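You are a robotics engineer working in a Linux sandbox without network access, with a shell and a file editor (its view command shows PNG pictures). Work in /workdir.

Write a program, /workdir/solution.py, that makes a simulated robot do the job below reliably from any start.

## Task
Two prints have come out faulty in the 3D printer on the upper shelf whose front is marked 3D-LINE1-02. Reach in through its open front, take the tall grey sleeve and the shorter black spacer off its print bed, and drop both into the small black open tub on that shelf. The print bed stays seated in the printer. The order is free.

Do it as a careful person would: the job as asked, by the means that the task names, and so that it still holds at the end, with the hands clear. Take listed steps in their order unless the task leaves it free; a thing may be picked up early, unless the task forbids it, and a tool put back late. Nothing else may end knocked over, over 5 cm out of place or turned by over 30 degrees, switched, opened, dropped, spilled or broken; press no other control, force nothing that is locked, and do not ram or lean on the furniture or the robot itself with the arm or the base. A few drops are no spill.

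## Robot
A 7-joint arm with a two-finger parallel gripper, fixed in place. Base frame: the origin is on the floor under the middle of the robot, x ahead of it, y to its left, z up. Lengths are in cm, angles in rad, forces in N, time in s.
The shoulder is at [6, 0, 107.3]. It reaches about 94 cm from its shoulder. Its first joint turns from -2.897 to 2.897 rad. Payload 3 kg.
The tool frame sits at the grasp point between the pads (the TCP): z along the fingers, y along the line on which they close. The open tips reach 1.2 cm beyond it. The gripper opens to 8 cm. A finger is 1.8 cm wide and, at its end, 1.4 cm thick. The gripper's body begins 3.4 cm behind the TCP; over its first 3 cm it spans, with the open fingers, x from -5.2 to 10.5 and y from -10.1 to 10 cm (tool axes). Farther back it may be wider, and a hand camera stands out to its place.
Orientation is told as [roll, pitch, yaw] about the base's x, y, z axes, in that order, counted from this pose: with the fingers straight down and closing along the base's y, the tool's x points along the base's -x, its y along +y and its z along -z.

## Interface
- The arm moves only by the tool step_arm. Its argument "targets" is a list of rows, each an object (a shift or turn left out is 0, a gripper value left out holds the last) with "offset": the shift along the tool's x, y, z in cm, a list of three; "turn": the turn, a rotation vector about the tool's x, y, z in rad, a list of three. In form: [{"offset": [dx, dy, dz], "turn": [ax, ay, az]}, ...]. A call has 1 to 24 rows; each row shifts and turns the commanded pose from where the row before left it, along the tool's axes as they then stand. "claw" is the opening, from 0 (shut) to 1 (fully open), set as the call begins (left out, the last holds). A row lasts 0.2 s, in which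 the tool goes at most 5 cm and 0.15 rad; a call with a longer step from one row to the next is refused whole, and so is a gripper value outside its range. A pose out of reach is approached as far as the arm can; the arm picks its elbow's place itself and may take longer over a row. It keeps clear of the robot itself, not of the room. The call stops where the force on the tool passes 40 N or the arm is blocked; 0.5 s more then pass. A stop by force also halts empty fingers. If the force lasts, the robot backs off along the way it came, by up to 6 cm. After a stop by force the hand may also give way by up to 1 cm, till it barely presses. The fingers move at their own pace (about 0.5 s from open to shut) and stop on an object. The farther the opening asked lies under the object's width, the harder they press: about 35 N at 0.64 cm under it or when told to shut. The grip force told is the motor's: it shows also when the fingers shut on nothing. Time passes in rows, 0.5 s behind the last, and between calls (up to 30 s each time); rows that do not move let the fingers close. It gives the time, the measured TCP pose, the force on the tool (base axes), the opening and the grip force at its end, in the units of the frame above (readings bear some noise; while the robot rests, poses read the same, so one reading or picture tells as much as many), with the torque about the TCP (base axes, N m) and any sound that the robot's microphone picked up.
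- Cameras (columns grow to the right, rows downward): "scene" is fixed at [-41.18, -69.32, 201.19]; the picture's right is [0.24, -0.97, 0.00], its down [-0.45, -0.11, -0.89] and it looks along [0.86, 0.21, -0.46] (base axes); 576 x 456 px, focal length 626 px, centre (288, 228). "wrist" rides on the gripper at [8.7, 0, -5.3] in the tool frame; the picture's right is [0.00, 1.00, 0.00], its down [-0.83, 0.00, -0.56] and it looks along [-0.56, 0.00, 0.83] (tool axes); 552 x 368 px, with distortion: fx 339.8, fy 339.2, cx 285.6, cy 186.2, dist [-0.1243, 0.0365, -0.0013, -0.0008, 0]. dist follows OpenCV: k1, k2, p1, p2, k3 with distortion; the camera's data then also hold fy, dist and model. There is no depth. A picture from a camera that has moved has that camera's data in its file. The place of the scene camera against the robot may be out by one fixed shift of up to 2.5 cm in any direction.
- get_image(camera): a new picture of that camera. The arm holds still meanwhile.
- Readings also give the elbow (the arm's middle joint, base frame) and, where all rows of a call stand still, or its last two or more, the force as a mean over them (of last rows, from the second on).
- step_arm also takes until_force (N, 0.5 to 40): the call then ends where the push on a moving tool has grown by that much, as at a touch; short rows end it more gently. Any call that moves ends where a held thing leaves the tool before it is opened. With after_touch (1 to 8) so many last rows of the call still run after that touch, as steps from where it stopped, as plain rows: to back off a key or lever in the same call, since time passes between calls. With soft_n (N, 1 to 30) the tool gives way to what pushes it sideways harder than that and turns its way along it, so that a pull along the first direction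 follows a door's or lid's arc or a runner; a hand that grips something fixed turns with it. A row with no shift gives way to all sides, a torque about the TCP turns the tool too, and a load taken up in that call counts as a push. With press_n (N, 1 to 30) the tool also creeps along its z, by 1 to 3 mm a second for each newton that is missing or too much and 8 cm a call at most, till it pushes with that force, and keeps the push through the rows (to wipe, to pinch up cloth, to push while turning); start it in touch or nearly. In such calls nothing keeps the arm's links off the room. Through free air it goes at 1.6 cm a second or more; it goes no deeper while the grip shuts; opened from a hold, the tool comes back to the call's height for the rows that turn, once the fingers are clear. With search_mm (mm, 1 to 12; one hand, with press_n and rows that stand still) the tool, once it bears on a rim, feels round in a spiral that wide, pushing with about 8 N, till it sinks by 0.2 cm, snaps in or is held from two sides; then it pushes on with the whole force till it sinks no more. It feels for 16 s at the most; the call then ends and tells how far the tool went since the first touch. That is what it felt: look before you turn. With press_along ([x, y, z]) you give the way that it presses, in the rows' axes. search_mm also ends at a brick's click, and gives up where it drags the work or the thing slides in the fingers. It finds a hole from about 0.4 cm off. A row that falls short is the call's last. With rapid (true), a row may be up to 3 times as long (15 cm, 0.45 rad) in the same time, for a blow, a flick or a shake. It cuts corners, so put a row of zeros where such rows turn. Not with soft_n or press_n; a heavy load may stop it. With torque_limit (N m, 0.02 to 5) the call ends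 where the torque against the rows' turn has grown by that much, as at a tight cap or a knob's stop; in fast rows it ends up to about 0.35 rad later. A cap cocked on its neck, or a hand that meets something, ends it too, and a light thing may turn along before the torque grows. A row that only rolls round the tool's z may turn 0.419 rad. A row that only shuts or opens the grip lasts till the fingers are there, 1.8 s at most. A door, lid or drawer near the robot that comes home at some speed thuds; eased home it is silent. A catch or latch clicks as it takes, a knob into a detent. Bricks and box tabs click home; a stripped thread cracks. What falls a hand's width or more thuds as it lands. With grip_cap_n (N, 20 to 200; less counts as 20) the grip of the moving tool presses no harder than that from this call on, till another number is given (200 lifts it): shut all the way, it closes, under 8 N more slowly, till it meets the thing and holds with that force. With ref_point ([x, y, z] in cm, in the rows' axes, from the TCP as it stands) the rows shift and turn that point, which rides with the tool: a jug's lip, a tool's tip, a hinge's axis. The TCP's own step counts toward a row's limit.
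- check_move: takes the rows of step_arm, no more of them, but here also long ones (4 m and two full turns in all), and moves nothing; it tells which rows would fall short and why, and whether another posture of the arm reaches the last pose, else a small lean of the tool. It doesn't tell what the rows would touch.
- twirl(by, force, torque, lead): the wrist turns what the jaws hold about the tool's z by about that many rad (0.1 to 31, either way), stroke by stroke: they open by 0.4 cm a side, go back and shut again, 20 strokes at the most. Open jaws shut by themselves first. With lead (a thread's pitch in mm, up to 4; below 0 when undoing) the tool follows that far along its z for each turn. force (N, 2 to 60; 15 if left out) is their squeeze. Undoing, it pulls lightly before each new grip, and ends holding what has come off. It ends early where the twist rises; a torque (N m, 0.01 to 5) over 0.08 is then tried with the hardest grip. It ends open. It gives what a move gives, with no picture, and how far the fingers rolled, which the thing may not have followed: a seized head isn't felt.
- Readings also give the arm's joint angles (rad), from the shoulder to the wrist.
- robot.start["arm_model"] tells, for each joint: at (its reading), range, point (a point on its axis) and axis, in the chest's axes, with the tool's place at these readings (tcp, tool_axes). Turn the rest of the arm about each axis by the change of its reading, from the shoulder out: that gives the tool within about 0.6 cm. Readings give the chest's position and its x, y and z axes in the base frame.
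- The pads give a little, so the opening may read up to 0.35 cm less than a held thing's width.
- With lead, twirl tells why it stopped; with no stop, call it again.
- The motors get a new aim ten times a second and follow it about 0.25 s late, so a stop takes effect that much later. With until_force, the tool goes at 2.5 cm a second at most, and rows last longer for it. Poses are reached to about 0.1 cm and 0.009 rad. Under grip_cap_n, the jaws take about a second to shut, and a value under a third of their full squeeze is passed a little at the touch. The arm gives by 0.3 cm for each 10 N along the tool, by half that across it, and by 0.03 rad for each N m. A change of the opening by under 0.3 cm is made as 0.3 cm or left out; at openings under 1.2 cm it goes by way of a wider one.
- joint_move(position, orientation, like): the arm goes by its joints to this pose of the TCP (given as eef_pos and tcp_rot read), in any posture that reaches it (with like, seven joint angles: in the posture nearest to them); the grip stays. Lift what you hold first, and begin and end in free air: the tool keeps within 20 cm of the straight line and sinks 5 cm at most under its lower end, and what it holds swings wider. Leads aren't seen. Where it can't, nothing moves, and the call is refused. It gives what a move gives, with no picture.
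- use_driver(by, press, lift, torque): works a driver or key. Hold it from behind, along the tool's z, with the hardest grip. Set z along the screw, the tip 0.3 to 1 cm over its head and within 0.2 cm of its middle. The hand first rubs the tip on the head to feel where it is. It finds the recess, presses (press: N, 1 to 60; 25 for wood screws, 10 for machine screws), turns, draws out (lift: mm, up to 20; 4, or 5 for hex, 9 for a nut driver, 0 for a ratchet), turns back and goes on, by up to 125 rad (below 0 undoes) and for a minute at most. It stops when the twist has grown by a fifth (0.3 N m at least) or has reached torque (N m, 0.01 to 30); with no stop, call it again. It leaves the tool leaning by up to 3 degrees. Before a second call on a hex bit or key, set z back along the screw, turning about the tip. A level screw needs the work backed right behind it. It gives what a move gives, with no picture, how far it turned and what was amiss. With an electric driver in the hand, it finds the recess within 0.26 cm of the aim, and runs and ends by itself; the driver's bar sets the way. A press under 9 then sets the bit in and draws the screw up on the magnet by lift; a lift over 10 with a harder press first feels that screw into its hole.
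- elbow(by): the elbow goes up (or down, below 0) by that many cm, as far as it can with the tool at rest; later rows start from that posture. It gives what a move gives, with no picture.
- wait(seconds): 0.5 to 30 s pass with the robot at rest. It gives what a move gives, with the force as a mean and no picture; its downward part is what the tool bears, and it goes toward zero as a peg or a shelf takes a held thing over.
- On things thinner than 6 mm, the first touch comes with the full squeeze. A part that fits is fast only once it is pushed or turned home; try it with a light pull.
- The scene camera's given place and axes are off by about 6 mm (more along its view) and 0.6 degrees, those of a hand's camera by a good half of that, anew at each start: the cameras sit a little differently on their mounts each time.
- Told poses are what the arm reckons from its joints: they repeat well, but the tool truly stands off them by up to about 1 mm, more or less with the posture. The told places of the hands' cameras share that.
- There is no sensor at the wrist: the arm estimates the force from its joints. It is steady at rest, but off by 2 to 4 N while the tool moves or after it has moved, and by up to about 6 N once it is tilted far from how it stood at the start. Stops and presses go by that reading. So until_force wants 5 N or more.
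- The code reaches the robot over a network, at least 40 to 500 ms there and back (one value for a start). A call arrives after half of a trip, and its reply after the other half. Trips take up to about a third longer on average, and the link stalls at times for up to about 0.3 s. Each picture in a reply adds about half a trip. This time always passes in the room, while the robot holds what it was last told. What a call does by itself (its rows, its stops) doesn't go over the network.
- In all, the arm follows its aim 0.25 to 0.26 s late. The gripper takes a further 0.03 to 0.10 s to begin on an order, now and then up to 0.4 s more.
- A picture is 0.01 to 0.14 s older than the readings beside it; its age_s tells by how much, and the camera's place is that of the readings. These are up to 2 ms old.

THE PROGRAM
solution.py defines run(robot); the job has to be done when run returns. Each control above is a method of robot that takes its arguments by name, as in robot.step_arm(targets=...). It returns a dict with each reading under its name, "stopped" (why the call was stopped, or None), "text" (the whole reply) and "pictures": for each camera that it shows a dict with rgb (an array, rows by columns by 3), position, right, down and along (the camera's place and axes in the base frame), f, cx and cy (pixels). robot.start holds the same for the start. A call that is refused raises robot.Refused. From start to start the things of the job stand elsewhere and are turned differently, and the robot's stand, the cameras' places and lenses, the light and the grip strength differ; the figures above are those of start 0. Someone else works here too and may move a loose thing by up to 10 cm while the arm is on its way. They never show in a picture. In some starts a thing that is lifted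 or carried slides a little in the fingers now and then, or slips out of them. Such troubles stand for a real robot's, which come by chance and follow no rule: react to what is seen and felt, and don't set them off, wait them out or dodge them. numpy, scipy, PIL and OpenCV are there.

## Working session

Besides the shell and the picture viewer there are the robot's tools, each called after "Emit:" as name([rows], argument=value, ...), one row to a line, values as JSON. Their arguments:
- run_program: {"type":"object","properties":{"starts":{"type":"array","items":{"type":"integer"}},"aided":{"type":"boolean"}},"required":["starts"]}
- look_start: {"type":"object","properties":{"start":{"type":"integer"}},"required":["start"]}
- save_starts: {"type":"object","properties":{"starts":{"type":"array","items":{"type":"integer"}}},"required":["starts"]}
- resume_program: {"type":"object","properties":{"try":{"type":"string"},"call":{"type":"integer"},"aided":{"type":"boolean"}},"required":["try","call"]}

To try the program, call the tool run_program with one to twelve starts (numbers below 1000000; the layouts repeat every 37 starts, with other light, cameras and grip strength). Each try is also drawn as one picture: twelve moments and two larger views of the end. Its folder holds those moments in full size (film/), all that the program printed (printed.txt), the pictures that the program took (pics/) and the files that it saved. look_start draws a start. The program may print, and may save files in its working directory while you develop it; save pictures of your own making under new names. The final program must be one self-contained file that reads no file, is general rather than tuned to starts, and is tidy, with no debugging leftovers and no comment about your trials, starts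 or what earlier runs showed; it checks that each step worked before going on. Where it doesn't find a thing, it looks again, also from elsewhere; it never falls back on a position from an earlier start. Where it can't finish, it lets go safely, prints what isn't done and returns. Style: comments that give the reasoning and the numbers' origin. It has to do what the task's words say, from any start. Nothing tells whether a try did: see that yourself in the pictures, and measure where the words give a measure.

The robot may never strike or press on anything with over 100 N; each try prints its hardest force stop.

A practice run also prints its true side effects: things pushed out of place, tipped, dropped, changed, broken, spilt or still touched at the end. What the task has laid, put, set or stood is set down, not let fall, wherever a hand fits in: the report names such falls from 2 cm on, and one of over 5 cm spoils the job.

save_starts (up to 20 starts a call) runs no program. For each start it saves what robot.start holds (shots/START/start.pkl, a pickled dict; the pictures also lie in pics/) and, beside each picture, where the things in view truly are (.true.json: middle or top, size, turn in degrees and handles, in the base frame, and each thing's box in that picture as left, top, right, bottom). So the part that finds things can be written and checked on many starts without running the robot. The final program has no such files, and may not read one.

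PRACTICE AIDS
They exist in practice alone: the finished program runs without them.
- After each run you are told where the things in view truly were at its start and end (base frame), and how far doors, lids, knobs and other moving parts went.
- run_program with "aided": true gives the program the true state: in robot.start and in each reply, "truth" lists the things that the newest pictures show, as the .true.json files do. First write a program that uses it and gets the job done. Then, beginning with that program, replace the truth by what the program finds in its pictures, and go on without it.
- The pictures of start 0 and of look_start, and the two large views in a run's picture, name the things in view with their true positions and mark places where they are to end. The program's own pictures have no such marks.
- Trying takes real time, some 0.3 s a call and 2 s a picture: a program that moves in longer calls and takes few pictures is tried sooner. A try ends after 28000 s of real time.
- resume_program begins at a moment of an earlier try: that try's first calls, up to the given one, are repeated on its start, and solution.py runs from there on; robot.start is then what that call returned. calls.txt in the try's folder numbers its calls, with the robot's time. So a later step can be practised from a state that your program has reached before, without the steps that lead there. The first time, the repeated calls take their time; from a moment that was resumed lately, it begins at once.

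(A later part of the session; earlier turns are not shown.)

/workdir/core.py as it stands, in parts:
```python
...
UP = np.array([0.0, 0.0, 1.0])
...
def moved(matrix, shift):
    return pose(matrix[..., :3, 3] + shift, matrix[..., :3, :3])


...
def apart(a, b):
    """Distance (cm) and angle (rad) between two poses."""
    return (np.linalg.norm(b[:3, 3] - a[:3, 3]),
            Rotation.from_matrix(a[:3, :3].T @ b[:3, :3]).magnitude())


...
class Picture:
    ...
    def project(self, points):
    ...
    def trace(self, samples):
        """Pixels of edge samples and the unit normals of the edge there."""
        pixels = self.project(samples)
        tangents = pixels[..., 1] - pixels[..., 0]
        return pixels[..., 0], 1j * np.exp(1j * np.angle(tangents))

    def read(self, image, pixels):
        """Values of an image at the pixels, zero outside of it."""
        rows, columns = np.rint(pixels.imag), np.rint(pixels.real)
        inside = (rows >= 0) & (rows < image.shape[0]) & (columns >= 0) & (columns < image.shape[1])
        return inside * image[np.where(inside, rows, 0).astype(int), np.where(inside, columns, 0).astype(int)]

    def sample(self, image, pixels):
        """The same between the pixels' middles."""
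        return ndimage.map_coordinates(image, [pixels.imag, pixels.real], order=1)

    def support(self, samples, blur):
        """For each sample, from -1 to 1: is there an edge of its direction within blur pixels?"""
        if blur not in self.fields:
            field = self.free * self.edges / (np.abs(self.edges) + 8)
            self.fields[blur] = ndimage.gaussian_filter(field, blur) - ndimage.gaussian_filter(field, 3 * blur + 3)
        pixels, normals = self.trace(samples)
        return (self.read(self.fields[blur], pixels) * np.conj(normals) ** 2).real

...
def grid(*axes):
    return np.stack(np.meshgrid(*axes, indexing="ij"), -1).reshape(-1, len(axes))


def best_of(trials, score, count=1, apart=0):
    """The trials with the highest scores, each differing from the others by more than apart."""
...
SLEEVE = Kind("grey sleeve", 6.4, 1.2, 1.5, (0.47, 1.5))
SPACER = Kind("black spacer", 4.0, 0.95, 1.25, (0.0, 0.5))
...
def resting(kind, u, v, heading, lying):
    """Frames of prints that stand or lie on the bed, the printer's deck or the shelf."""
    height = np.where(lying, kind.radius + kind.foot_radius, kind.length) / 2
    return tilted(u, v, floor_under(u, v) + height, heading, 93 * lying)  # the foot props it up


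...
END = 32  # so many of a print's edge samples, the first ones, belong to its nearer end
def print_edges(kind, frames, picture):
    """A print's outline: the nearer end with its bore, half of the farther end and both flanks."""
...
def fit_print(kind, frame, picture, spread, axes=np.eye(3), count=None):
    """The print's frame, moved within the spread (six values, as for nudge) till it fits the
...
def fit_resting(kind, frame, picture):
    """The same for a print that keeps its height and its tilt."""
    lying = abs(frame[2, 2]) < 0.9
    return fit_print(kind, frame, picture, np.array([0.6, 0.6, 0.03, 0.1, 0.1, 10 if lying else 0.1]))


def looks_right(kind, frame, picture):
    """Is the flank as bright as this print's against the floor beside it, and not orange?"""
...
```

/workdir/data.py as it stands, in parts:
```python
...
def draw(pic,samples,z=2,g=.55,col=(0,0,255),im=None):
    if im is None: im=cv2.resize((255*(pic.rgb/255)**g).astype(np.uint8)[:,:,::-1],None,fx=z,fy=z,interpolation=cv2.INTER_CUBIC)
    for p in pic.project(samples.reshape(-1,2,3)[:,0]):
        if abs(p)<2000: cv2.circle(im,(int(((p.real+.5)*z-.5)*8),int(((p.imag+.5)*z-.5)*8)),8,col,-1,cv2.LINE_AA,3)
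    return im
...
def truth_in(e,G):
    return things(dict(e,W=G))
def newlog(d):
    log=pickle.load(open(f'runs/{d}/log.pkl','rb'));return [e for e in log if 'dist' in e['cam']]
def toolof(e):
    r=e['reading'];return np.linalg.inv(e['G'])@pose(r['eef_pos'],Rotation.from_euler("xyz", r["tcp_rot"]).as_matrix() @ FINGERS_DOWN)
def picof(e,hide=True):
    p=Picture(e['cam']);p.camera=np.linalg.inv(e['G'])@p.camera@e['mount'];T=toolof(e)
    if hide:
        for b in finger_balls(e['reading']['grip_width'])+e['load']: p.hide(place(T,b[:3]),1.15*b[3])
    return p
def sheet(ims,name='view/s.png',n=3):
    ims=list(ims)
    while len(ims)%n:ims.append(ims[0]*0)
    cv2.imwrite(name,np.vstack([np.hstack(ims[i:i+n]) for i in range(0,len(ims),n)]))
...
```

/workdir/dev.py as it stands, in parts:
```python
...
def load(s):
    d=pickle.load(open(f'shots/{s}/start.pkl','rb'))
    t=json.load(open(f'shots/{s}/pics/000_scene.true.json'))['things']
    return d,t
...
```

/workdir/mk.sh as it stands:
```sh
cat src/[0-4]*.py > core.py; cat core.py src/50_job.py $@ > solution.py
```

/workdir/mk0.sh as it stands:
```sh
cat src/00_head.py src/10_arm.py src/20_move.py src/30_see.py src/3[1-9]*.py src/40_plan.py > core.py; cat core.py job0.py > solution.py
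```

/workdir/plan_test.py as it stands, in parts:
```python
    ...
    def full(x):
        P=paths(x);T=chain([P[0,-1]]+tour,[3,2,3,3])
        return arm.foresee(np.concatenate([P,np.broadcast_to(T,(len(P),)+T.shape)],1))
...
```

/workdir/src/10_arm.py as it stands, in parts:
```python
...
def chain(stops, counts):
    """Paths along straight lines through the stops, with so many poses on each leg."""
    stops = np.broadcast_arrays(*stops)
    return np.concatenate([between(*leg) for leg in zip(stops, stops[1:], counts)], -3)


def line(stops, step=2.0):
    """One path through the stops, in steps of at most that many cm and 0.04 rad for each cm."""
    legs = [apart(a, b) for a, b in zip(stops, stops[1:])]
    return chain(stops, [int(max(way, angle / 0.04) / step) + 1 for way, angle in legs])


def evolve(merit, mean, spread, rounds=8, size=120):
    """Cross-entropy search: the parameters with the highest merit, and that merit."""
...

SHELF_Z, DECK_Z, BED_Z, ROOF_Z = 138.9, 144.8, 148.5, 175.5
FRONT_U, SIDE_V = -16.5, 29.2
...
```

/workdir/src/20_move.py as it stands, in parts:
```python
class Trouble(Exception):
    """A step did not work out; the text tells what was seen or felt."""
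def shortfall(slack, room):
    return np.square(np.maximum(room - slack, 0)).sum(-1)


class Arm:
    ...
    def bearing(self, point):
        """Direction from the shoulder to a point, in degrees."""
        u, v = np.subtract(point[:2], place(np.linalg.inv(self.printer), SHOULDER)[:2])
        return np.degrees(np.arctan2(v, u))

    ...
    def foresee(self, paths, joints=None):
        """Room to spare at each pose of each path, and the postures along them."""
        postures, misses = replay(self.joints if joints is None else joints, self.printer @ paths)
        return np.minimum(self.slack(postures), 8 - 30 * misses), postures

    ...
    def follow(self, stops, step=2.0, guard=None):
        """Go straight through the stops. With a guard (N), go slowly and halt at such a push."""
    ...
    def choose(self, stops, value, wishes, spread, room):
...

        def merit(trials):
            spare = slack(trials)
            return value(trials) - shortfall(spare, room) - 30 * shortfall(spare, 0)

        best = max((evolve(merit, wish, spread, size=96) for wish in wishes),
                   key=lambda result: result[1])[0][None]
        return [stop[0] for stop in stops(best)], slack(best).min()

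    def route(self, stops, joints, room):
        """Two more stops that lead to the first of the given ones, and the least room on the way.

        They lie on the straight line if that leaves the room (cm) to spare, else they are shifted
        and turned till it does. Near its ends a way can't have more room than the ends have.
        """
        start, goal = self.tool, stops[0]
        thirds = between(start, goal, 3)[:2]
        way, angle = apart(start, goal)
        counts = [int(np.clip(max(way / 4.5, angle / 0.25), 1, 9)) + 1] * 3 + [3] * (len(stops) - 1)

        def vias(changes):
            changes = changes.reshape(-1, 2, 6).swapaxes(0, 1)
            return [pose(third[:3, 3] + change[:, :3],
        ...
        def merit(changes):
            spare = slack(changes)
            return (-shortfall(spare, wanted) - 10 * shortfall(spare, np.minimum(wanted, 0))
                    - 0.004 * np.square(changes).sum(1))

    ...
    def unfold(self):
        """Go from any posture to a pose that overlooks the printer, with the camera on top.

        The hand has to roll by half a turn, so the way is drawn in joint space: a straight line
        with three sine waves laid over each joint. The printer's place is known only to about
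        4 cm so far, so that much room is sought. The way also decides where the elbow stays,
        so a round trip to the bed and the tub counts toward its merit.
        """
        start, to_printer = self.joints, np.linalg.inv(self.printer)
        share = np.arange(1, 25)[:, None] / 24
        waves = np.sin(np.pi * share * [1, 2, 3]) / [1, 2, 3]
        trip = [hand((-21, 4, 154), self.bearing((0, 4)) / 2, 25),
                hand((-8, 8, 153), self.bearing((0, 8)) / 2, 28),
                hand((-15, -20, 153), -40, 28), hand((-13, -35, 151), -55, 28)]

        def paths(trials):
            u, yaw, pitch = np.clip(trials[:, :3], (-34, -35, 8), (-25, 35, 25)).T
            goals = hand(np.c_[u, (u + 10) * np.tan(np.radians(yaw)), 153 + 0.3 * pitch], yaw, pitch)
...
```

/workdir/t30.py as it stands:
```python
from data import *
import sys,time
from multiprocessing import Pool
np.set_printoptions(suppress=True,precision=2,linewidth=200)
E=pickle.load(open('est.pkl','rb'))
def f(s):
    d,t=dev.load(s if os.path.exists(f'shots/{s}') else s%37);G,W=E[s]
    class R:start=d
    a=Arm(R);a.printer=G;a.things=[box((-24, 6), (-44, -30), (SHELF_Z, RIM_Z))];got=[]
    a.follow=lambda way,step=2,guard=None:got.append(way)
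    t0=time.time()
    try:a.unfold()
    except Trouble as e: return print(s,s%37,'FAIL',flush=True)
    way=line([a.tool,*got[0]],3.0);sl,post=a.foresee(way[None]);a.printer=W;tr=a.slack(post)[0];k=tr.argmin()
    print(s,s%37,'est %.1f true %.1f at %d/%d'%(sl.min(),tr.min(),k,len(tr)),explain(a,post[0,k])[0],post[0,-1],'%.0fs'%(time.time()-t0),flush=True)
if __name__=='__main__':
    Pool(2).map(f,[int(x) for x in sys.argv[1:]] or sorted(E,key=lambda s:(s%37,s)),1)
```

View /workdir/view/s.png

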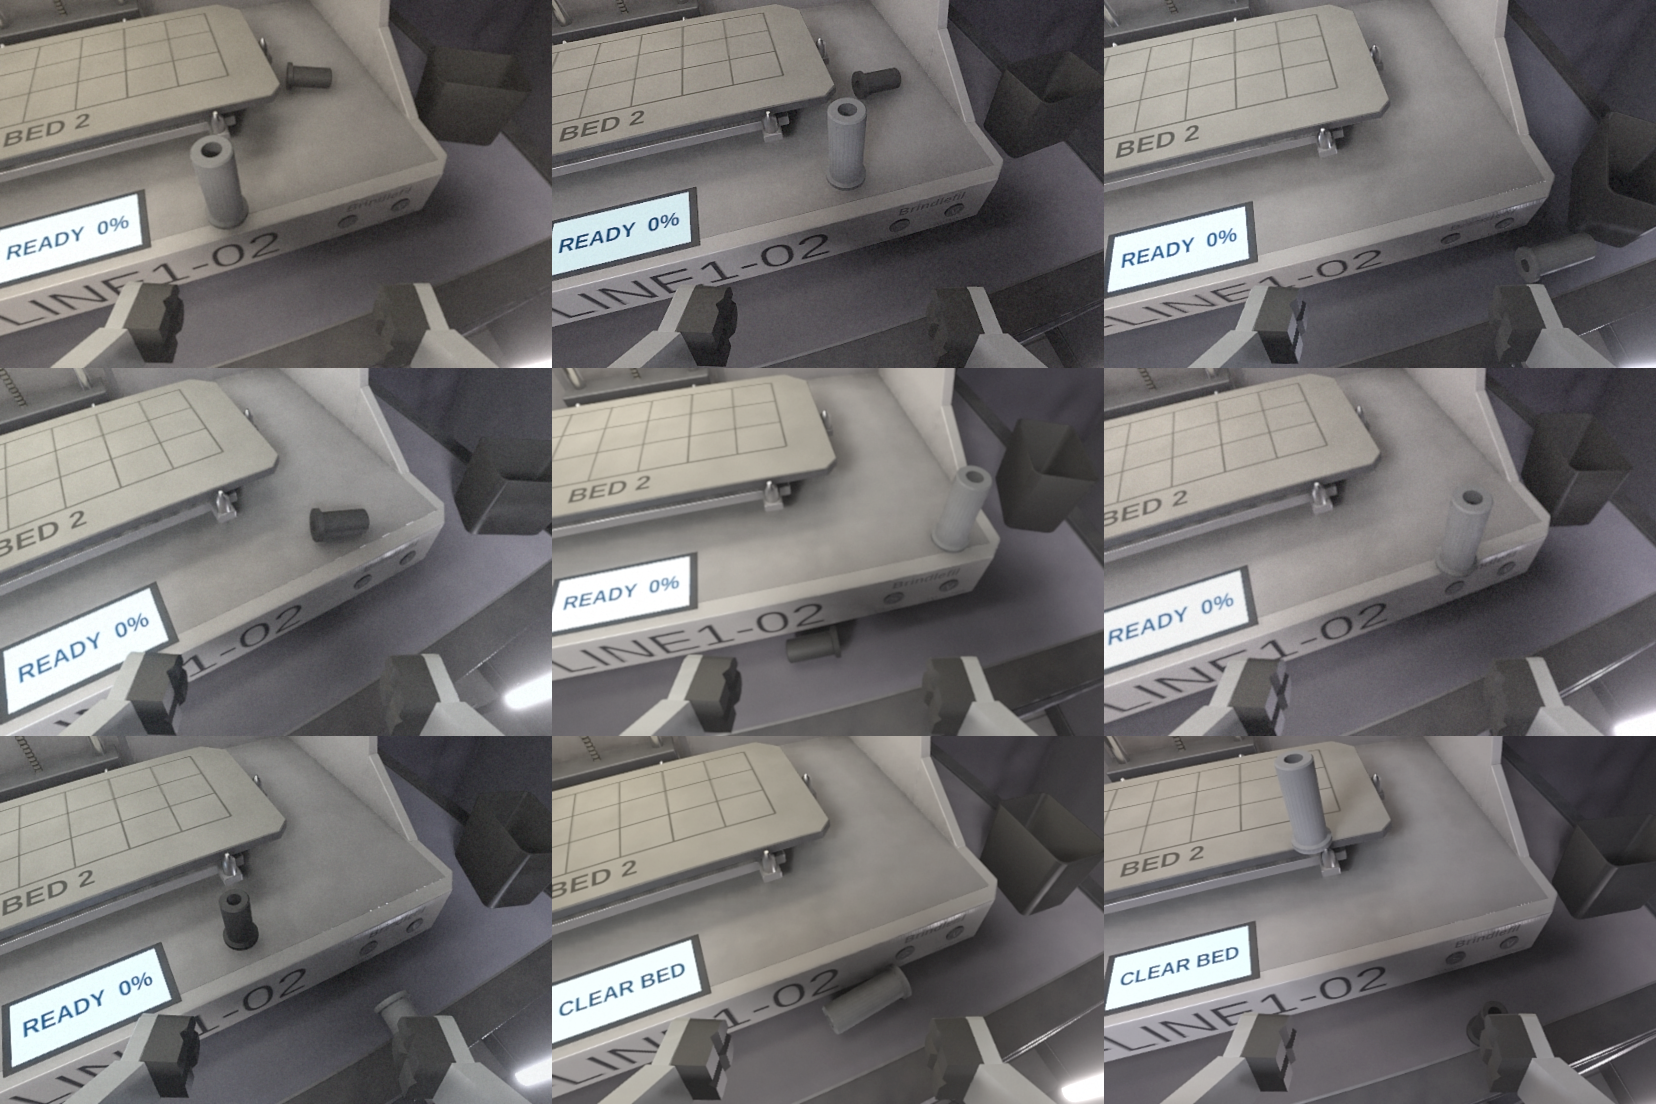

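```bash
cd /workdir && python - <<'EOF'
p='src/20_move.py';s=open(p).read()
s=s.replace("share = np.arange(1, 25)[:, None] / 24","share = np.arange(1, 37)[:, None] / 36")
a=s.index("        def merit(trials):\n            way = paths(trials)")
s=s[:a]+'''        def merit(trials):
            way = paths(trials)
            slack, postures = self.foresee(np.hstack([way, chain([way[:, -1]] + trip, [2, 2, 4, 2])]))
            # Long steps could jump an obstacle, and lack of room is the worse the longer it lasts.
            steps = np.diff(postures[:, :len(share)], axis=1, prepend=np.tile(start, (len(way), 1, 1)))
            steps = np.linalg.norm(steps, axis=-1)
            lack = np.square(np.maximum(4.5 - slack[:, :len(share)], 0))
            return -((lack * (0.3 + 3 * steps)).sum(1) + 7 * shortfall(slack, 1.0) + 30 * np.square(steps).sum(1))

        # A hand that starts under the shelf has to swing out sideways first, by the first joint.
        for swing in (0, 1.5, -1.5, 0.8, 2.2):
            mean = np.r_[-29, self.bearing((0, 0)) / 2, 15, np.zeros(21)]
            mean[3::7] = swing * np.array([0.6, 1, 1])
            best = evolve(merit, mean, np.r_[3, 12, 5, np.full(21, 0.35)], rounds=16, size=160)[0]
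            way = paths(best[None])[0]
            slack = self.foresee(line([self.tool, *way], 3.0)[None])[0][0]
            # The start itself may be tight; from there the room has to grow.
            if (slack > np.minimum(self.slack(start) - 1 + 0.2 * np.arange(len(slack)), 0)).all():
                return self.follow(way, step=3.0)
        raise Trouble("there is no clear way to the printer's front")
'''
open(p,'w').write(s)
p='src/10_arm.py';s=open(p).read()
s=s.replace("138.9, 144.8, 148.5","138.9, 144.7, 148.5")
open(p,'w').write(s)
EOF
sh mk.sh devlog.py; sed -i "s/    k=tr.argmin()//; s/'%.0fs'%(time.time()-t0),flush/'%.0fs'%(time.time()-t0),tr[::4].round(0).astype(int) if len(sys.argv)>1 else '',flush/" t30.py; OMP_NUM_THREADS=1 python t30.py 8 45 1007 4 31 19 | sed 's/np.float64//'
```

```text
8 8 est -0.5 true -0.5 at 0/88 (-0.52, (2.0, 8.25, 7.0, 0.0), 'mast') [ 0.83 -1.45 -0.15  1.84 -0.54  1.49 -3.07] 23s [-1  2  3  4  5  6  6  4  3  5  5  8  6  6  6  5  6  8  8  8  8  8]
45 8 est -0.5 true -0.5 at 0/83 (-0.54, (2.0, 8.25, 7.0, 0.0), 'mast') [ 1.38 -1.35 -0.11  1.49 -0.75  1.83 -3.12] 24s [-1  2  3  4  4  6  5  4  4  5  6  7  8  8  8  8  8  8  8  6  8]
4 4 est -1.2 true -1.2 at 0/53 (-1.22, (3.0, 0.0, 0.0, 7.2), 'mast') [ 0.1  -1.23 -0.31  2.23 -0.17  0.72 -3.29] 12s [-1  2  3  5  3  5  6  7  4  4  2  2  4  4]
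1007 8 est -0.6 true -0.6 at 0/81 (-0.64, (2.0, 8.25, 7.0, 0.0), 'mast') [ 0.77 -1.37 -0.1   1.96 -0.74  1.4  -2.81] 23s [-1  2  3  4  5  5  6  3  4  6  6  8  8  7  6  7  7  8  8  8  8]
31 31 est -0.9 true -0.9 at 0/59 (-0.92, (3.0, 0.0, 0.0, 7.2), 'mast') [ 0.22 -1.17 -0.36  1.94 -0.13  1.1  -3.39] 12s [-1  5  7  6  6  8  7  5  4  5  7  8  8  6  7]
19 19 est 2.3 true 0.7 at 80/81 (0.67, (3.0, 0.0, 0.0, 7.2), 6) [ 1.14 -0.84  0.06  1.78 -0.88  1.47 -2.34] 13s [2 4 4 4 4 4 4 4 4 4 4 4 4 4 4 4 2 4 4 3 1]
```

```bash
cd /workdir && cat > t31.py <<'EOF'
from data import *
from multiprocessing import Pool
import sys
def cands(kind,p):
    out=[]
    for lying,step,heads in((0,.4,[0]),(1,.6,np.arange(0,360,20))):
        trials=grid(np.arange(-26,8,step),np.arange(-44,29,step),heads,[lying]);frames=lambda t:resting(kind,*t.T)
        trials=trials[p.read(p.free,p.project(frames(trials)[:,:3,3]))>0]
        score=lambda t:p.support(print_edges(kind,frames(t),p)[:,::2],3).mean(1)
        for rank,g in enumerate(best_of(trials,score,24 if lying else 10,np.r_[1.2,1.2,45,45])):
            fr,sh=fit_resting(kind,frames(g),p);out.append((fr,sh,lying,rank,score(g[None])[0]))
    return out
def f(x):
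    d,i=x;log=newlog(d);e=log[i];p=picof(e);K={}
    for e2 in log[-6:]: K.update(truth_in(e2,e2['G']))
    return [(d,i,n,K.get(n),cands(k,p)) for n,k in(('sleeve',SLEEVE),('spacer',SPACER))]
if __name__=='__main__':
    jobs=[]
    for d in sorted(os.listdir('runs')):
        if (d[:3]=='017' and d[-2:] not in('37','45')) or d in('016_start64','016_start67'):
            n=len(newlog(d));jobs+=[(d,i) for i in range(n-6,n-1) if i!=n-4]
    pickle.dump(sum(Pool(2).map(f,jobs,1),[]),open('cands.pkl','wb'))
EOF
time OMP_NUM_THREADS=1 python t31.py
cat > t32.py <<'EOF'
from data import *
np.set_printoptions(suppress=True,precision=2,linewidth=200)
C=pickle.load(open('cands.pkl','rb'));L={}
def steps(kind,fr,p):
    ed=print_edges(kind,fr,p);px,n=p.trace(ed);d=.3*p.lens[0]/apart(p.camera,fr)[0]
    lg=np.log(cv2.GaussianBlur(p.rgb,(0,0),1)+4)
    a,b=(np.array([p.sample(lg[...,k],px+s*d*n) for k in range(3)]) for s in(1,-1))
    st=np.abs(a-b).max(0)*p.read(p.free,px+d*n)*p.read(p.free,px-d*n)
    m=(len(ed)-43)//2
    return np.array([np.median(g) for g in (st[:20],st[20:32],st[32:43],st[43:43+m],st[43+m:])])
rows=[]
for d,i,n,K,cs in C:
    if d not in L:L={d:newlog(d)}
    p=picof(L[d][i]);kind=SLEEVE if n=='sleeve' else SPACER;best=None
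    for fr,sh,ly,rank,sc in cs:
        true=K is not None and np.linalg.norm(fr[:3,3]-K[0])<.6
        if sh>.45 or true:
            r=(true,d,i,n,ly,rank,sh,looks_right(kind,fr,p),fr[:3,3],steps(kind,fr,p),fr)
            if not true:rows.append(r)
            elif best is None or sh>best[6]:best=r
    if best:rows.append(best)
    elif K is not None and K[0][2]>139 and p.read(p.free,p.project(K[0]))>0 and not(K[0][1]<-33): print('MISSED',d,i,n,K,p.project(K[0]))
pickle.dump(rows,open('rows.pkl','wb'))
for r in rows:
    if r[0]:print(*r[1:6],'%.2f'%r[6],*r[7:10])
F=[r for r in rows if not r[0]];print(len(F))
for r in sorted(F,key=lambda r:-r[6]*min(1,r[9][[0,2,3,4]].min()/.08))[:25]:print('F',*r[1:6],'%.2f'%r[6],*r[7:10])
EOF
OMP_NUM_THREADS=1 python t32.py | sed 's/array//g'
```

```text
MISSED 016_start64 15 spacer (([-12.19, -16.55, 145.8 ]), 95) (534.7126496670304+249.60136834054333j)
MISSED 016_start67 14 sleeve (([-23.06, -14.8 , 140.3 ]), 93) (347.70146937684393+327.39711720599036j)
MISSED 017_start38 16 spacer (([ -3.4 , -21.09, 145.8 ]), 95) (535.1581083426471+168.30349413892463j)
MISSED 017_start40 17 sleeve (([-20.2, -28.4, 140.3]), 93) (452.93079102475247+256.05062102363405j)
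MISSED 017_start40 19 sleeve (([-20.2, -28.4, 140.3]), 93) (264.2009796177878+169.4125637954766j)
MISSED 017_start40 20 sleeve (([-20.2, -28.4, 140.3]), 93) (493.480280617601+138.86422507668183j)
MISSED 017_start42 20 sleeve (([-14.09, -24.89, 147.9 ]), 0) (490.32184326213644+1.9126500600622762j)
MISSED 017_start42 20 spacer (([-18.38, -12.89, 140.  ]), 95) (336.8055560717936+106.52424296986271j)
MISSED 017_start46 13 sleeve (([-18.5 , -15.59, 140.3 ]), 93) (523.5347342257046+357.1567713582589j)
MISSED 017_start46 14 sleeve (([-18.5 , -15.59, 140.3 ]), 93) (313.98953797183634+264.5632515670316j)
MISSED 017_start46 17 sleeve (([-18.5 , -15.59, 140.3 ]), 93) (356.54405625506115+88.85602262170445j)
016_start64 16 spacer 1 0 0.85 False [-12.17 -16.28 145.8 ] [0.98 1.06 0.67 0.34 0.67]
016_start64 18 sleeve 0 7 0.33 False [-11.32 -38.57 142.1 ] [0.   0.   0.07 0.04 0.11]
016_start64 18 spacer 1 5 0.73 False [-12.37 -16.39 145.8 ] [0.55 0.75 0.61 0.45 0.51]
016_start67 14 spacer 1 10 0.51 True [-11.78 -38.69 140.  ] [0.7  0.71 0.04 0.07 0.08]
016_start67 17 sleeve 1 4 0.83 True [-23.01 -14.77 140.25] [0.48 0.65 0.4  1.04 0.51]
017_start38 16 sleeve 0 0 0.86 True [-14.5  -11.01 147.9 ] [0.3  1.07 0.21 0.23 0.72]
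017_start38 17 sleeve 0 0 0.90 True [-14.47 -11.   147.9 ] [0.46 1.1  0.4  0.32 0.64]
017_start38 17 spacer 1 0 0.81 True [ -3.43 -21.47 145.8 ] [0.54 0.5  0.27 0.83 0.59]
017_start38 19 spacer 1 1 0.62 False [ -3.57 -21.41 145.8 ] [0.56 0.62 0.08 0.51 0.41]
017_start39 17 sleeve 0 0 0.78 True [-12.82 -16.55 147.9 ] [0.51 0.74 0.09 0.17 0.21]
017_start39 17 spacer 1 5 0.79 True [ -4.25 -21.93 145.8 ] [0.74 0.75 0.65 0.56 0.94]
017_start39 19 sleeve 0 0 0.65 True [-12.48 -16.51 147.9 ] [0.   0.   0.13 0.11 0.79]
017_start39 19 spacer 1 11 0.75 True [ -4.21 -22.15 145.8 ] [0.51 0.41 0.64 0.9  0.41]
017_start41 17 spacer 1 0 0.69 True [-13.49 -18.82 145.8 ] [0.94 1.01 0.68 0.37 0.11]
017_start41 19 spacer 1 0 0.69 False [-13.23 -19.27 145.8 ] [0.66 0.74 0.61 0.62 0.44]
017_start42 17 sleeve 0 0 0.63 True [-13.98 -24.94 147.9 ] [0.37 0.6  0.09 0.05 0.33]
017_start42 17 spacer 1 19 0.76 True [-18.27 -12.87 140.  ] [0.42 0.62 0.35 0.4  0.58]
017_start42 19 sleeve 0 0 0.60 True [-13.93 -25.   147.9 ] [0.1  0.59 0.13 0.07 0.14]
017_start42 19 spacer 1 1 0.54 True [-18.11 -12.95 140.  ] [0.94 0.44 0.2  0.2  0.78]
017_start43 17 sleeve 0 0 0.55 True [-15.97 -19.67 147.9 ] [0.07 0.67 0.17 0.07 0.14]
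017_start43 19 sleeve 0 0 0.75 True [-15.9  -19.64 147.9 ] [0.13 0.77 0.29 0.23 0.86]
017_start44 16 spacer 0 0 0.91 True [-12.83 -10.93 146.7 ] [0.46 0.96 0.99 0.78 1.02]
017_start44 17 spacer 0 0 0.82 True [-12.77 -10.89 146.7 ] [0.24 0.81 0.92 1.04 1.27]
017_start44 19 sleeve 1 6 0.73 True [-23.88 -19.31 140.25] [0.75 0.8  0.3  0.81 0.  ]
017_start44 20 sleeve 1 8 0.72 True [-23.84 -19.24 140.25] [0.5  0.41 0.37 0.56 0.8 ]
017_start44 20 spacer 0 4 0.75 False [-12.66 -10.91 146.7 ] [0.   0.   0.92 0.44 0.42]
017_start46 13 spacer 0 0 0.80 True [  2.41   6.83 150.5 ] [0.31 0.7  0.88 1.22 1.03]
017_start46 16 sleeve 1 5 0.78 True [-18.37 -15.56 140.25] [0.94 1.67 0.44 0.47 0.11]
017_start47 16 sleeve 0 0 0.79 True [ -7.57 -11.18 151.7 ] [0.07 0.71 0.54 0.16 0.33]
017_start47 17 sleeve 0 0 0.80 True [ -7.53 -11.17 151.7 ] [0.12 0.8  0.41 0.18 0.7 ]
017_start47 19 spacer 0 0 0.78 True [-21.95 -20.27 140.9 ] [0.54 0.94 0.37 0.6  0.4 ]
017_start47 20 spacer 0 0 0.66 True [-22.04 -20.18 140.9 ] [0.43 0.47 0.38 0.61 0.11]
017_start48 17 spacer 1 3 0.78 False [-13.42 -25.36 145.8 ] [0.98 0.93 0.49 0.16 0.9 ]
017_start48 19 spacer 1 1 0.70 True [-13.8  -25.51 145.8 ] [0.74 0.7  0.49 0.41 0.35]
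017_start48 20 sleeve 1 17 0.84 True [-24.68 -16.85 140.25] [0.3  0.75 0.49 1.11 0.58]
1869
F 017_start42 20 sleeve 1 0 0.83 False [-14.8   -2.   146.05] [1.16 1.16 0.15 0.68 0.86]
F 017_start39 20 sleeve 1 0 0.82 False [-14.83  -1.91 146.05] [1.46 1.44 0.16 0.91 1.22]
F 017_start44 20 sleeve 1 3 0.82 False [-14.73  -1.98 146.05] [1.33 1.33 0.17 0.91 1.21]
F 017_start47 20 sleeve 1 0 0.80 False [-14.84  -1.83 146.05] [1.45 1.44 0.15 0.89 1.13]
F 017_start42 17 spacer 1 8 0.80 True [ -3.05 -34.88 140.  ] [0.5  0.5  0.17 0.5  0.17]
F 017_start38 20 sleeve 1 0 0.78 False [-14.76  -1.94 146.05] [1.42 1.43 0.09 0.92 1.11]
F 017_start46 17 sleeve 1 0 0.77 False [-14.83  -1.78 146.05] [1.36 1.39 0.17 0.91 1.18]
F 016_start67 17 sleeve 1 0 0.75 False [-14.8   -1.75 146.05] [1.23 1.31 0.26 1.1  0.84]
F 017_start43 20 sleeve 1 1 0.75 False [-14.83  -1.92 146.05] [1.09 1.18 0.23 0.84 0.74]
F 017_start48 20 sleeve 1 1 0.75 False [-14.75  -1.73 146.05] [1.33 1.38 0.1  0.9  1.27]
F 016_start64 19 sleeve 1 0 0.75 False [-14.8   -1.87 146.05] [1.01 1.07 0.29 0.82 0.64]
F 017_start42 17 spacer 1 9 0.75 True [ -2.99 -34.99 140.  ] [0.57 0.56 0.1  0.21 0.55]
F 017_start42 20 sleeve 1 8 0.85 False [-14.75  -2.   146.05] [1.17 1.16 0.07 0.66 0.97]
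F 017_start48 20 sleeve 1 0 0.74 False [-14.76  -1.7  146.05] [1.35 1.39 0.28 1.25 0.95]
F 017_start43 20 sleeve 1 0 0.75 False [-14.81  -1.92 146.05] [1.17 1.18 0.08 0.7  0.88]
F 017_start44 17 spacer 1 11 0.73 False [-14.73  -3.17 145.8 ] [1.41 1.41 0.51 0.16 0.61]
F 017_start44 19 spacer 1 8 0.73 True [-18.97 -43.86 140.  ] [0.45 0.45 0.34 0.25 0.12]
F 017_start41 16 spacer 1 3 0.73 False [-14.68   3.56 145.8 ] [0.77 0.78 0.16 1.01 0.11]
F 017_start46 17 sleeve 1 1 0.72 False [-14.84  -1.78 146.05] [1.32 1.39 0.16 1.15 0.93]
F 017_start48 17 spacer 1 14 0.72 True [ -8.67 -30.08 140.  ] [0.9  0.93 0.15 0.21 0.88]
F 016_start67 17 sleeve 1 1 0.71 False [-14.79  -1.79 146.05] [0.14 0.08 1.04 0.8  1.09]
F 017_start38 20 sleeve 1 1 0.71 False [-14.77  -1.95 146.05] [1.18 1.42 0.22 1.11 0.96]
F 017_start42 20 sleeve 1 3 0.69 False [-14.8   -2.06 146.05] [0.5  1.14 0.25 0.85 0.7 ]
F 017_start47 20 sleeve 1 1 0.69 False [-14.85  -1.84 146.05] [1.22 1.43 0.24 1.13 0.89]
F 017_start48 19 spacer 1 14 0.69 True [-19.39 -42.91 140.  ] [0.52 0.59 0.09 0.08 0.59]
real	1m53.276s
user	3m38.813s
sys	0m1.601s
```

```bash
cd /workdir && grep -c elbow runs/01*/calls.txt | grep -v ':0'; cat > t33.py <<'EOF'
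from data import *
np.set_printoptions(suppress=True,precision=2,linewidth=200)
ims=[]
for d in sorted(os.listdir('runs')):
    if d[:3] not in('015','016'):continue
    for e in newlog(d):
        if not e['tag'].startswith('drop'):continue
        kind=SLEEVE if 'sleeve' in e['held'][0] else SPACER;T=toolof(e);K=truth_in(e,e['G']).get(kind.name.split()[1])
        p=picof(dict(e,load=[]));fr0=T@e['held'][1];out=[]
        for shift in (0,.7):
            fr,sh=fit_print(kind,moved(fr0,shift*fr0[:3,2]),p,np.array([.5,.1,.5,1,3,1]),T[:3,:3]);out+=[fr[:3,3]-K[0],round(sh,2),round(np.degrees(np.arccos(fr[2,2])))]
        print(d,kind.name[-6:],'err0',fr0[:3,3]-K[0],'tilt',round(np.degrees(np.arccos(fr0[2,2]))),K[1],*out)
        if len(ims)<12:
            im=draw(p,print_edges(kind,fr,p),z=1.5);im[cv2.resize(p.free,im.shape[1::-1])==0]//=2;ims.append(im[330:,220:640])
sheet(ims,n=4)
EOF
OMP_NUM_THREADS=1 python t33.py
```

```text
015_start61 sleeve err0 [-0.03 -0.01  0.65] tilt 9 9 [-0.06  0.08  0.32] 0.45 9 [-0.06  0.09  0.49] 0.5 10
015_start61 spacer err0 [-0.01 -0.05 -0.02] tilt 5 5 [-0.01 -0.05 -0.02] 0.0 5 [-0.03  0.01  0.68] 0.0 5
015_start62 sleeve err0 [-0.16 -0.03  0.04] tilt 11 11 [-0.07  0.01 -0.15] 0.45 11 [-0.22 -0.15  0.73] 0.0 11
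015_start62 spacer err0 [-0.06 -0.11 -0.03] tilt 6 7 [-0.04 -0.09 -0.08] 0.38 6 [-0.02 -0.1   0.3 ] 0.44 6
015_start63 sleeve err0 [0.05 0.04 0.32] tilt 6 10 [ 0.2  -0.11 -0.1 ] 0.6 7 [ 0.17 -0.08  0.09] 0.65 7
015_start63 spacer err0 [ 0.08  0.01 -0.03] tilt 4 4 [0.04 0.04 0.09] 0.45 4 [0.04 0.05 0.35] 0.45 5
016_start64 sleeve err0 [-0.04  0.04  0.03] tilt 3 3 [-0.04  0.11 -0.07] 0.6 3 [-0.06  0.14  0.14] 0.6 3
016_start65 sleeve err0 [-0.07 -0.02  0.07] tilt 3 3 [-0.06  0.05 -0.09] 0.55 3 [-0.07  0.08  0.02] 0.55 3
016_start65 spacer err0 [0.07 0.04 0.  ] tilt 8 8 [0.07 0.04 0.  ] 0.0 8 [ 0.01 -0.05  0.7 ] 0.0 8
016_start66 sleeve err0 [ 0.08  0.01 -0.03] tilt 5 5 [ 0.08  0.01 -0.03] 0.0 5 [0.13 0.05 0.67] 0.0 5
016_start66 spacer err0 [ 0.03 -0.09  0.01] tilt 6 6 [ 0.03 -0.09  0.01] 0.0 6 [-0.02 -0.15  0.71] 0.0 6
016_start67 spacer err0 [-0.08  0.03  0.24] tilt 5 5 [-0.08  0.03  0.24] 0.0 5 [-0.04  0.08  0.93] 0.0 5
016_start69 sleeve err0 [-0.18  0.1  -0.03] tilt 1 1 [-0.18  0.1  -0.03] 0.0 1 [-0.17  0.11  0.67] 0.0 1
016_start69 spacer err0 [-0.06  0.09  0.01] tilt 10 10 [-0.06  0.09  0.01] 0.0 10 [-0.15  0.01  0.7 ] 0.0 10
016_start70 sleeve err0 [ 0.05 -0.03  0.01] tilt 6 6 [ 0.14 -0.04 -0.03] 0.8 4 [ 0.13 -0.04  0.05] 0.8 4
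016_start70 spacer err0 [ 0.15 -0.1   0.01] tilt 8 11 [ 0.2  -0.12 -0.27] 0.6 9 [ 0.3  -0.1   0.72] 0.27 8
016_start71 sleeve err0 [-0.07  0.07 -0.05] tilt 4 4 [-0.07  0.02 -0.15] 0.6 4 [-0.1   0.05  0.01] 0.6 4
016_start71 spacer err0 [ 0.01  0.16 -0.13] tilt 3 3 [-0.    0.14 -0.17] 0.5 3 [-0.05  0.17  0.13] 0.45 3
016_start72 sleeve err0 [ 0.   -0.21  0.78] tilt 2 1 [ 0.08 -0.22  0.99] 0.21 2 [-0.01 -0.1   1.79] 0.2 1
016_start72 spacer err0 [ 0.03 -0.01 -0.01] tilt 2 3 [-0.07  0.03  0.05] 0.3 2 [-0.06  0.1   0.47] 0.33 2
016_start73 sleeve err0 [0.07 0.03 0.08] tilt 5 5 [0.04 0.1  0.14] 0.6 5 [0.02 0.11 0.26] 0.55 5
016_start74 sleeve err0 [ 0.   -0.01  0.02] tilt 8 8 [ 0.01 -0.03 -0.09] 0.6 8 [-0.03  0.01  0.07] 0.6 8
016_start75 sleeve err0 [-0.01  0.11  0.33] tilt 7 7 [-0.01  0.11  0.33] 0.0 7 [-0.04  0.02  1.03] 0.0 7
016_start75 spacer err0 [0.02 0.04 0.39] tilt 6 6 [-0.08 -0.03  0.15] 0.35 6 [0.07 0.09 1.08] 0.0 6
```

View /workdir/view/s.png

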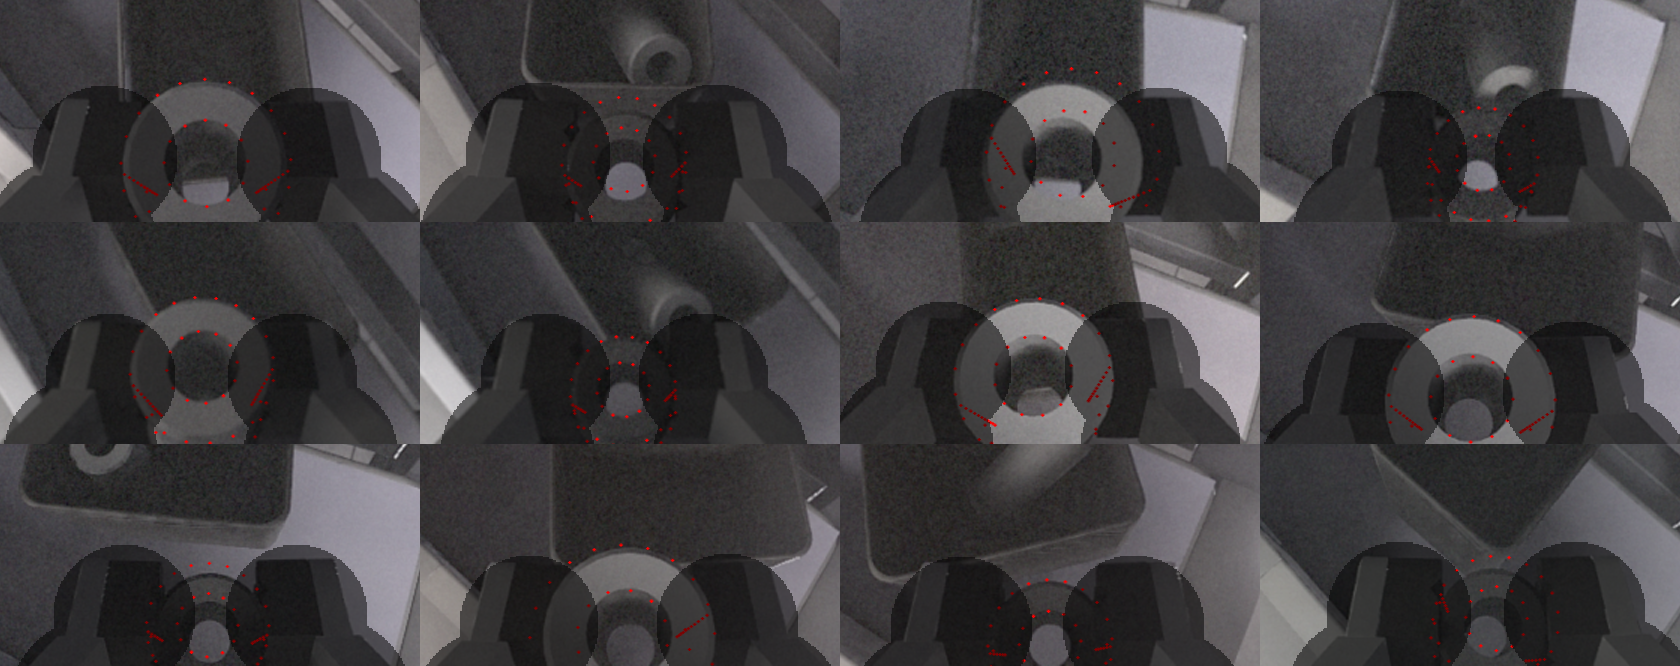

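```bash
cd /workdir && cat > t33.py <<'EOF'
from data import *
np.set_printoptions(suppress=True,precision=2,linewidth=200)
for d in sorted(os.listdir('runs')):
    if d[:3] not in('015','016'):continue
    for e in newlog(d):
        if not e['tag'].startswith('drop'):continue
        kind=SLEEVE if 'sleeve' in e['held'][0] else SPACER;T=toolof(e);K=truth_in(e,e['G']).get(kind.name.split()[1])
        p=picof(e,hide=False);fr0=T@e['held'][1];out=[]
        for shift in (0,1.2):
            res=[fit_print(kind,moved(fr0,(shift-s)*UP),p,np.array([.2,.2,.4,1,1,1]),count=END) for s in (0,.7,1.4,2.1)]
            fr,sh=max(res,key=lambda r:r[1]);out+=[fr[:3,3]-K[0],round(sh,2)]
        print(d,kind.name[-6:],'err0',fr0[:3,3]-K[0],*out)
EOF
OMP_NUM_THREADS=1 python t33.py
```

```text
015_start61 sleeve err0 [-0.03 -0.01  0.65] [-0.01  0.1   0.04] 0.96 [-0.01  0.1  -0.02] 0.96
015_start61 spacer err0 [-0.01 -0.05 -0.02] [-0.02  0.   -0.36] 0.74 [-0.07  0.02  0.02] 0.77
015_start62 sleeve err0 [-0.16 -0.03  0.04] [-0.06  0.01 -0.01] 0.88 [-0.06  0.01  0.02] 0.89
015_start62 spacer err0 [-0.06 -0.11 -0.03] [-0.02 -0.09 -0.01] 0.46 [-0.02 -0.09 -0.12] 0.45
015_start63 sleeve err0 [0.05 0.04 0.32] [ 0.24 -0.12 -0.12] 1.0 [ 0.24 -0.12 -0.15] 0.96
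015_start63 spacer err0 [ 0.08  0.01 -0.03] [0.06 0.05 0.04] 0.73 [0.05 0.04 0.22] 0.73
016_start64 sleeve err0 [-0.04  0.04  0.03] [-0.04  0.1  -0.03] 1.0 [-0.04  0.1  -0.08] 1.0
016_start65 sleeve err0 [-0.07 -0.02  0.07] [-0.04  0.06  0.11] 0.96 [-0.04  0.06  0.16] 0.96
016_start65 spacer err0 [0.07 0.04 0.  ] [ 0.05  0.05 -0.3 ] 0.73 [0.01 0.06 0.  ] 0.72
016_start66 sleeve err0 [ 0.08  0.01 -0.03] [ 0.07 -0.07  0.15] 1.0 [ 0.07 -0.07  0.13] 1.0
016_start66 spacer err0 [ 0.03 -0.09  0.01] [ 0.15 -0.18 -0.59] 0.58 [ 0.08 -0.17 -0.22] 0.55
016_start67 spacer err0 [-0.08  0.03  0.24] [-0.11  0.04 -0.05] 0.92 [-0.11  0.06  0.01] 0.91
016_start69 sleeve err0 [-0.18  0.1  -0.03] [-0.19  0.05  0.09] 1.0 [-0.2   0.06  0.15] 1.0
016_start69 spacer err0 [-0.06  0.09  0.01] [-0.09  0.04  0.04] 0.62 [-0.1   0.04  0.15] 0.7
016_start70 sleeve err0 [ 0.05 -0.03  0.01] [0.1  0.06 0.17] 1.0 [0.1  0.06 0.21] 1.0
016_start70 spacer err0 [ 0.15 -0.1   0.01] [ 0.2  -0.07 -0.09] 0.89 [ 0.22 -0.09 -0.17] 0.86
016_start71 sleeve err0 [-0.07  0.07 -0.05] [-0.1   0.02  0.13] 1.0 [-0.1   0.02  0.16] 1.0
016_start71 spacer err0 [ 0.01  0.16 -0.13] [-0.01  0.05 -0.49] 0.77 [-0.02  0.1  -0.17] 0.73
016_start72 sleeve err0 [ 0.   -0.21  0.78] [-0.15  0.01 -0.08] 0.83 [-0.15  0.02  0.04] 0.78
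016_start72 spacer err0 [ 0.03 -0.01 -0.01] [-0.15 -0.05 -0.16] 0.71 [-0.15 -0.    0.16] 0.65
016_start73 sleeve err0 [0.07 0.03 0.08] [ 0.08  0.1  -0.03] 0.93 [0.07 0.1  0.03] 1.0
016_start74 sleeve err0 [ 0.   -0.01  0.02] [-0.   -0.    0.14] 1.0 [-0.   -0.01  0.11] 1.0
016_start75 sleeve err0 [-0.01  0.11  0.33] [-0.16 -0.06  0.17] 0.86 [-0.16 -0.06  0.2 ] 0.82
016_start75 spacer err0 [0.02 0.04 0.39] [-0.06 -0.07 -0.1 ] 0.79 [-0.06 -0.08 -0.18] 0.79
```

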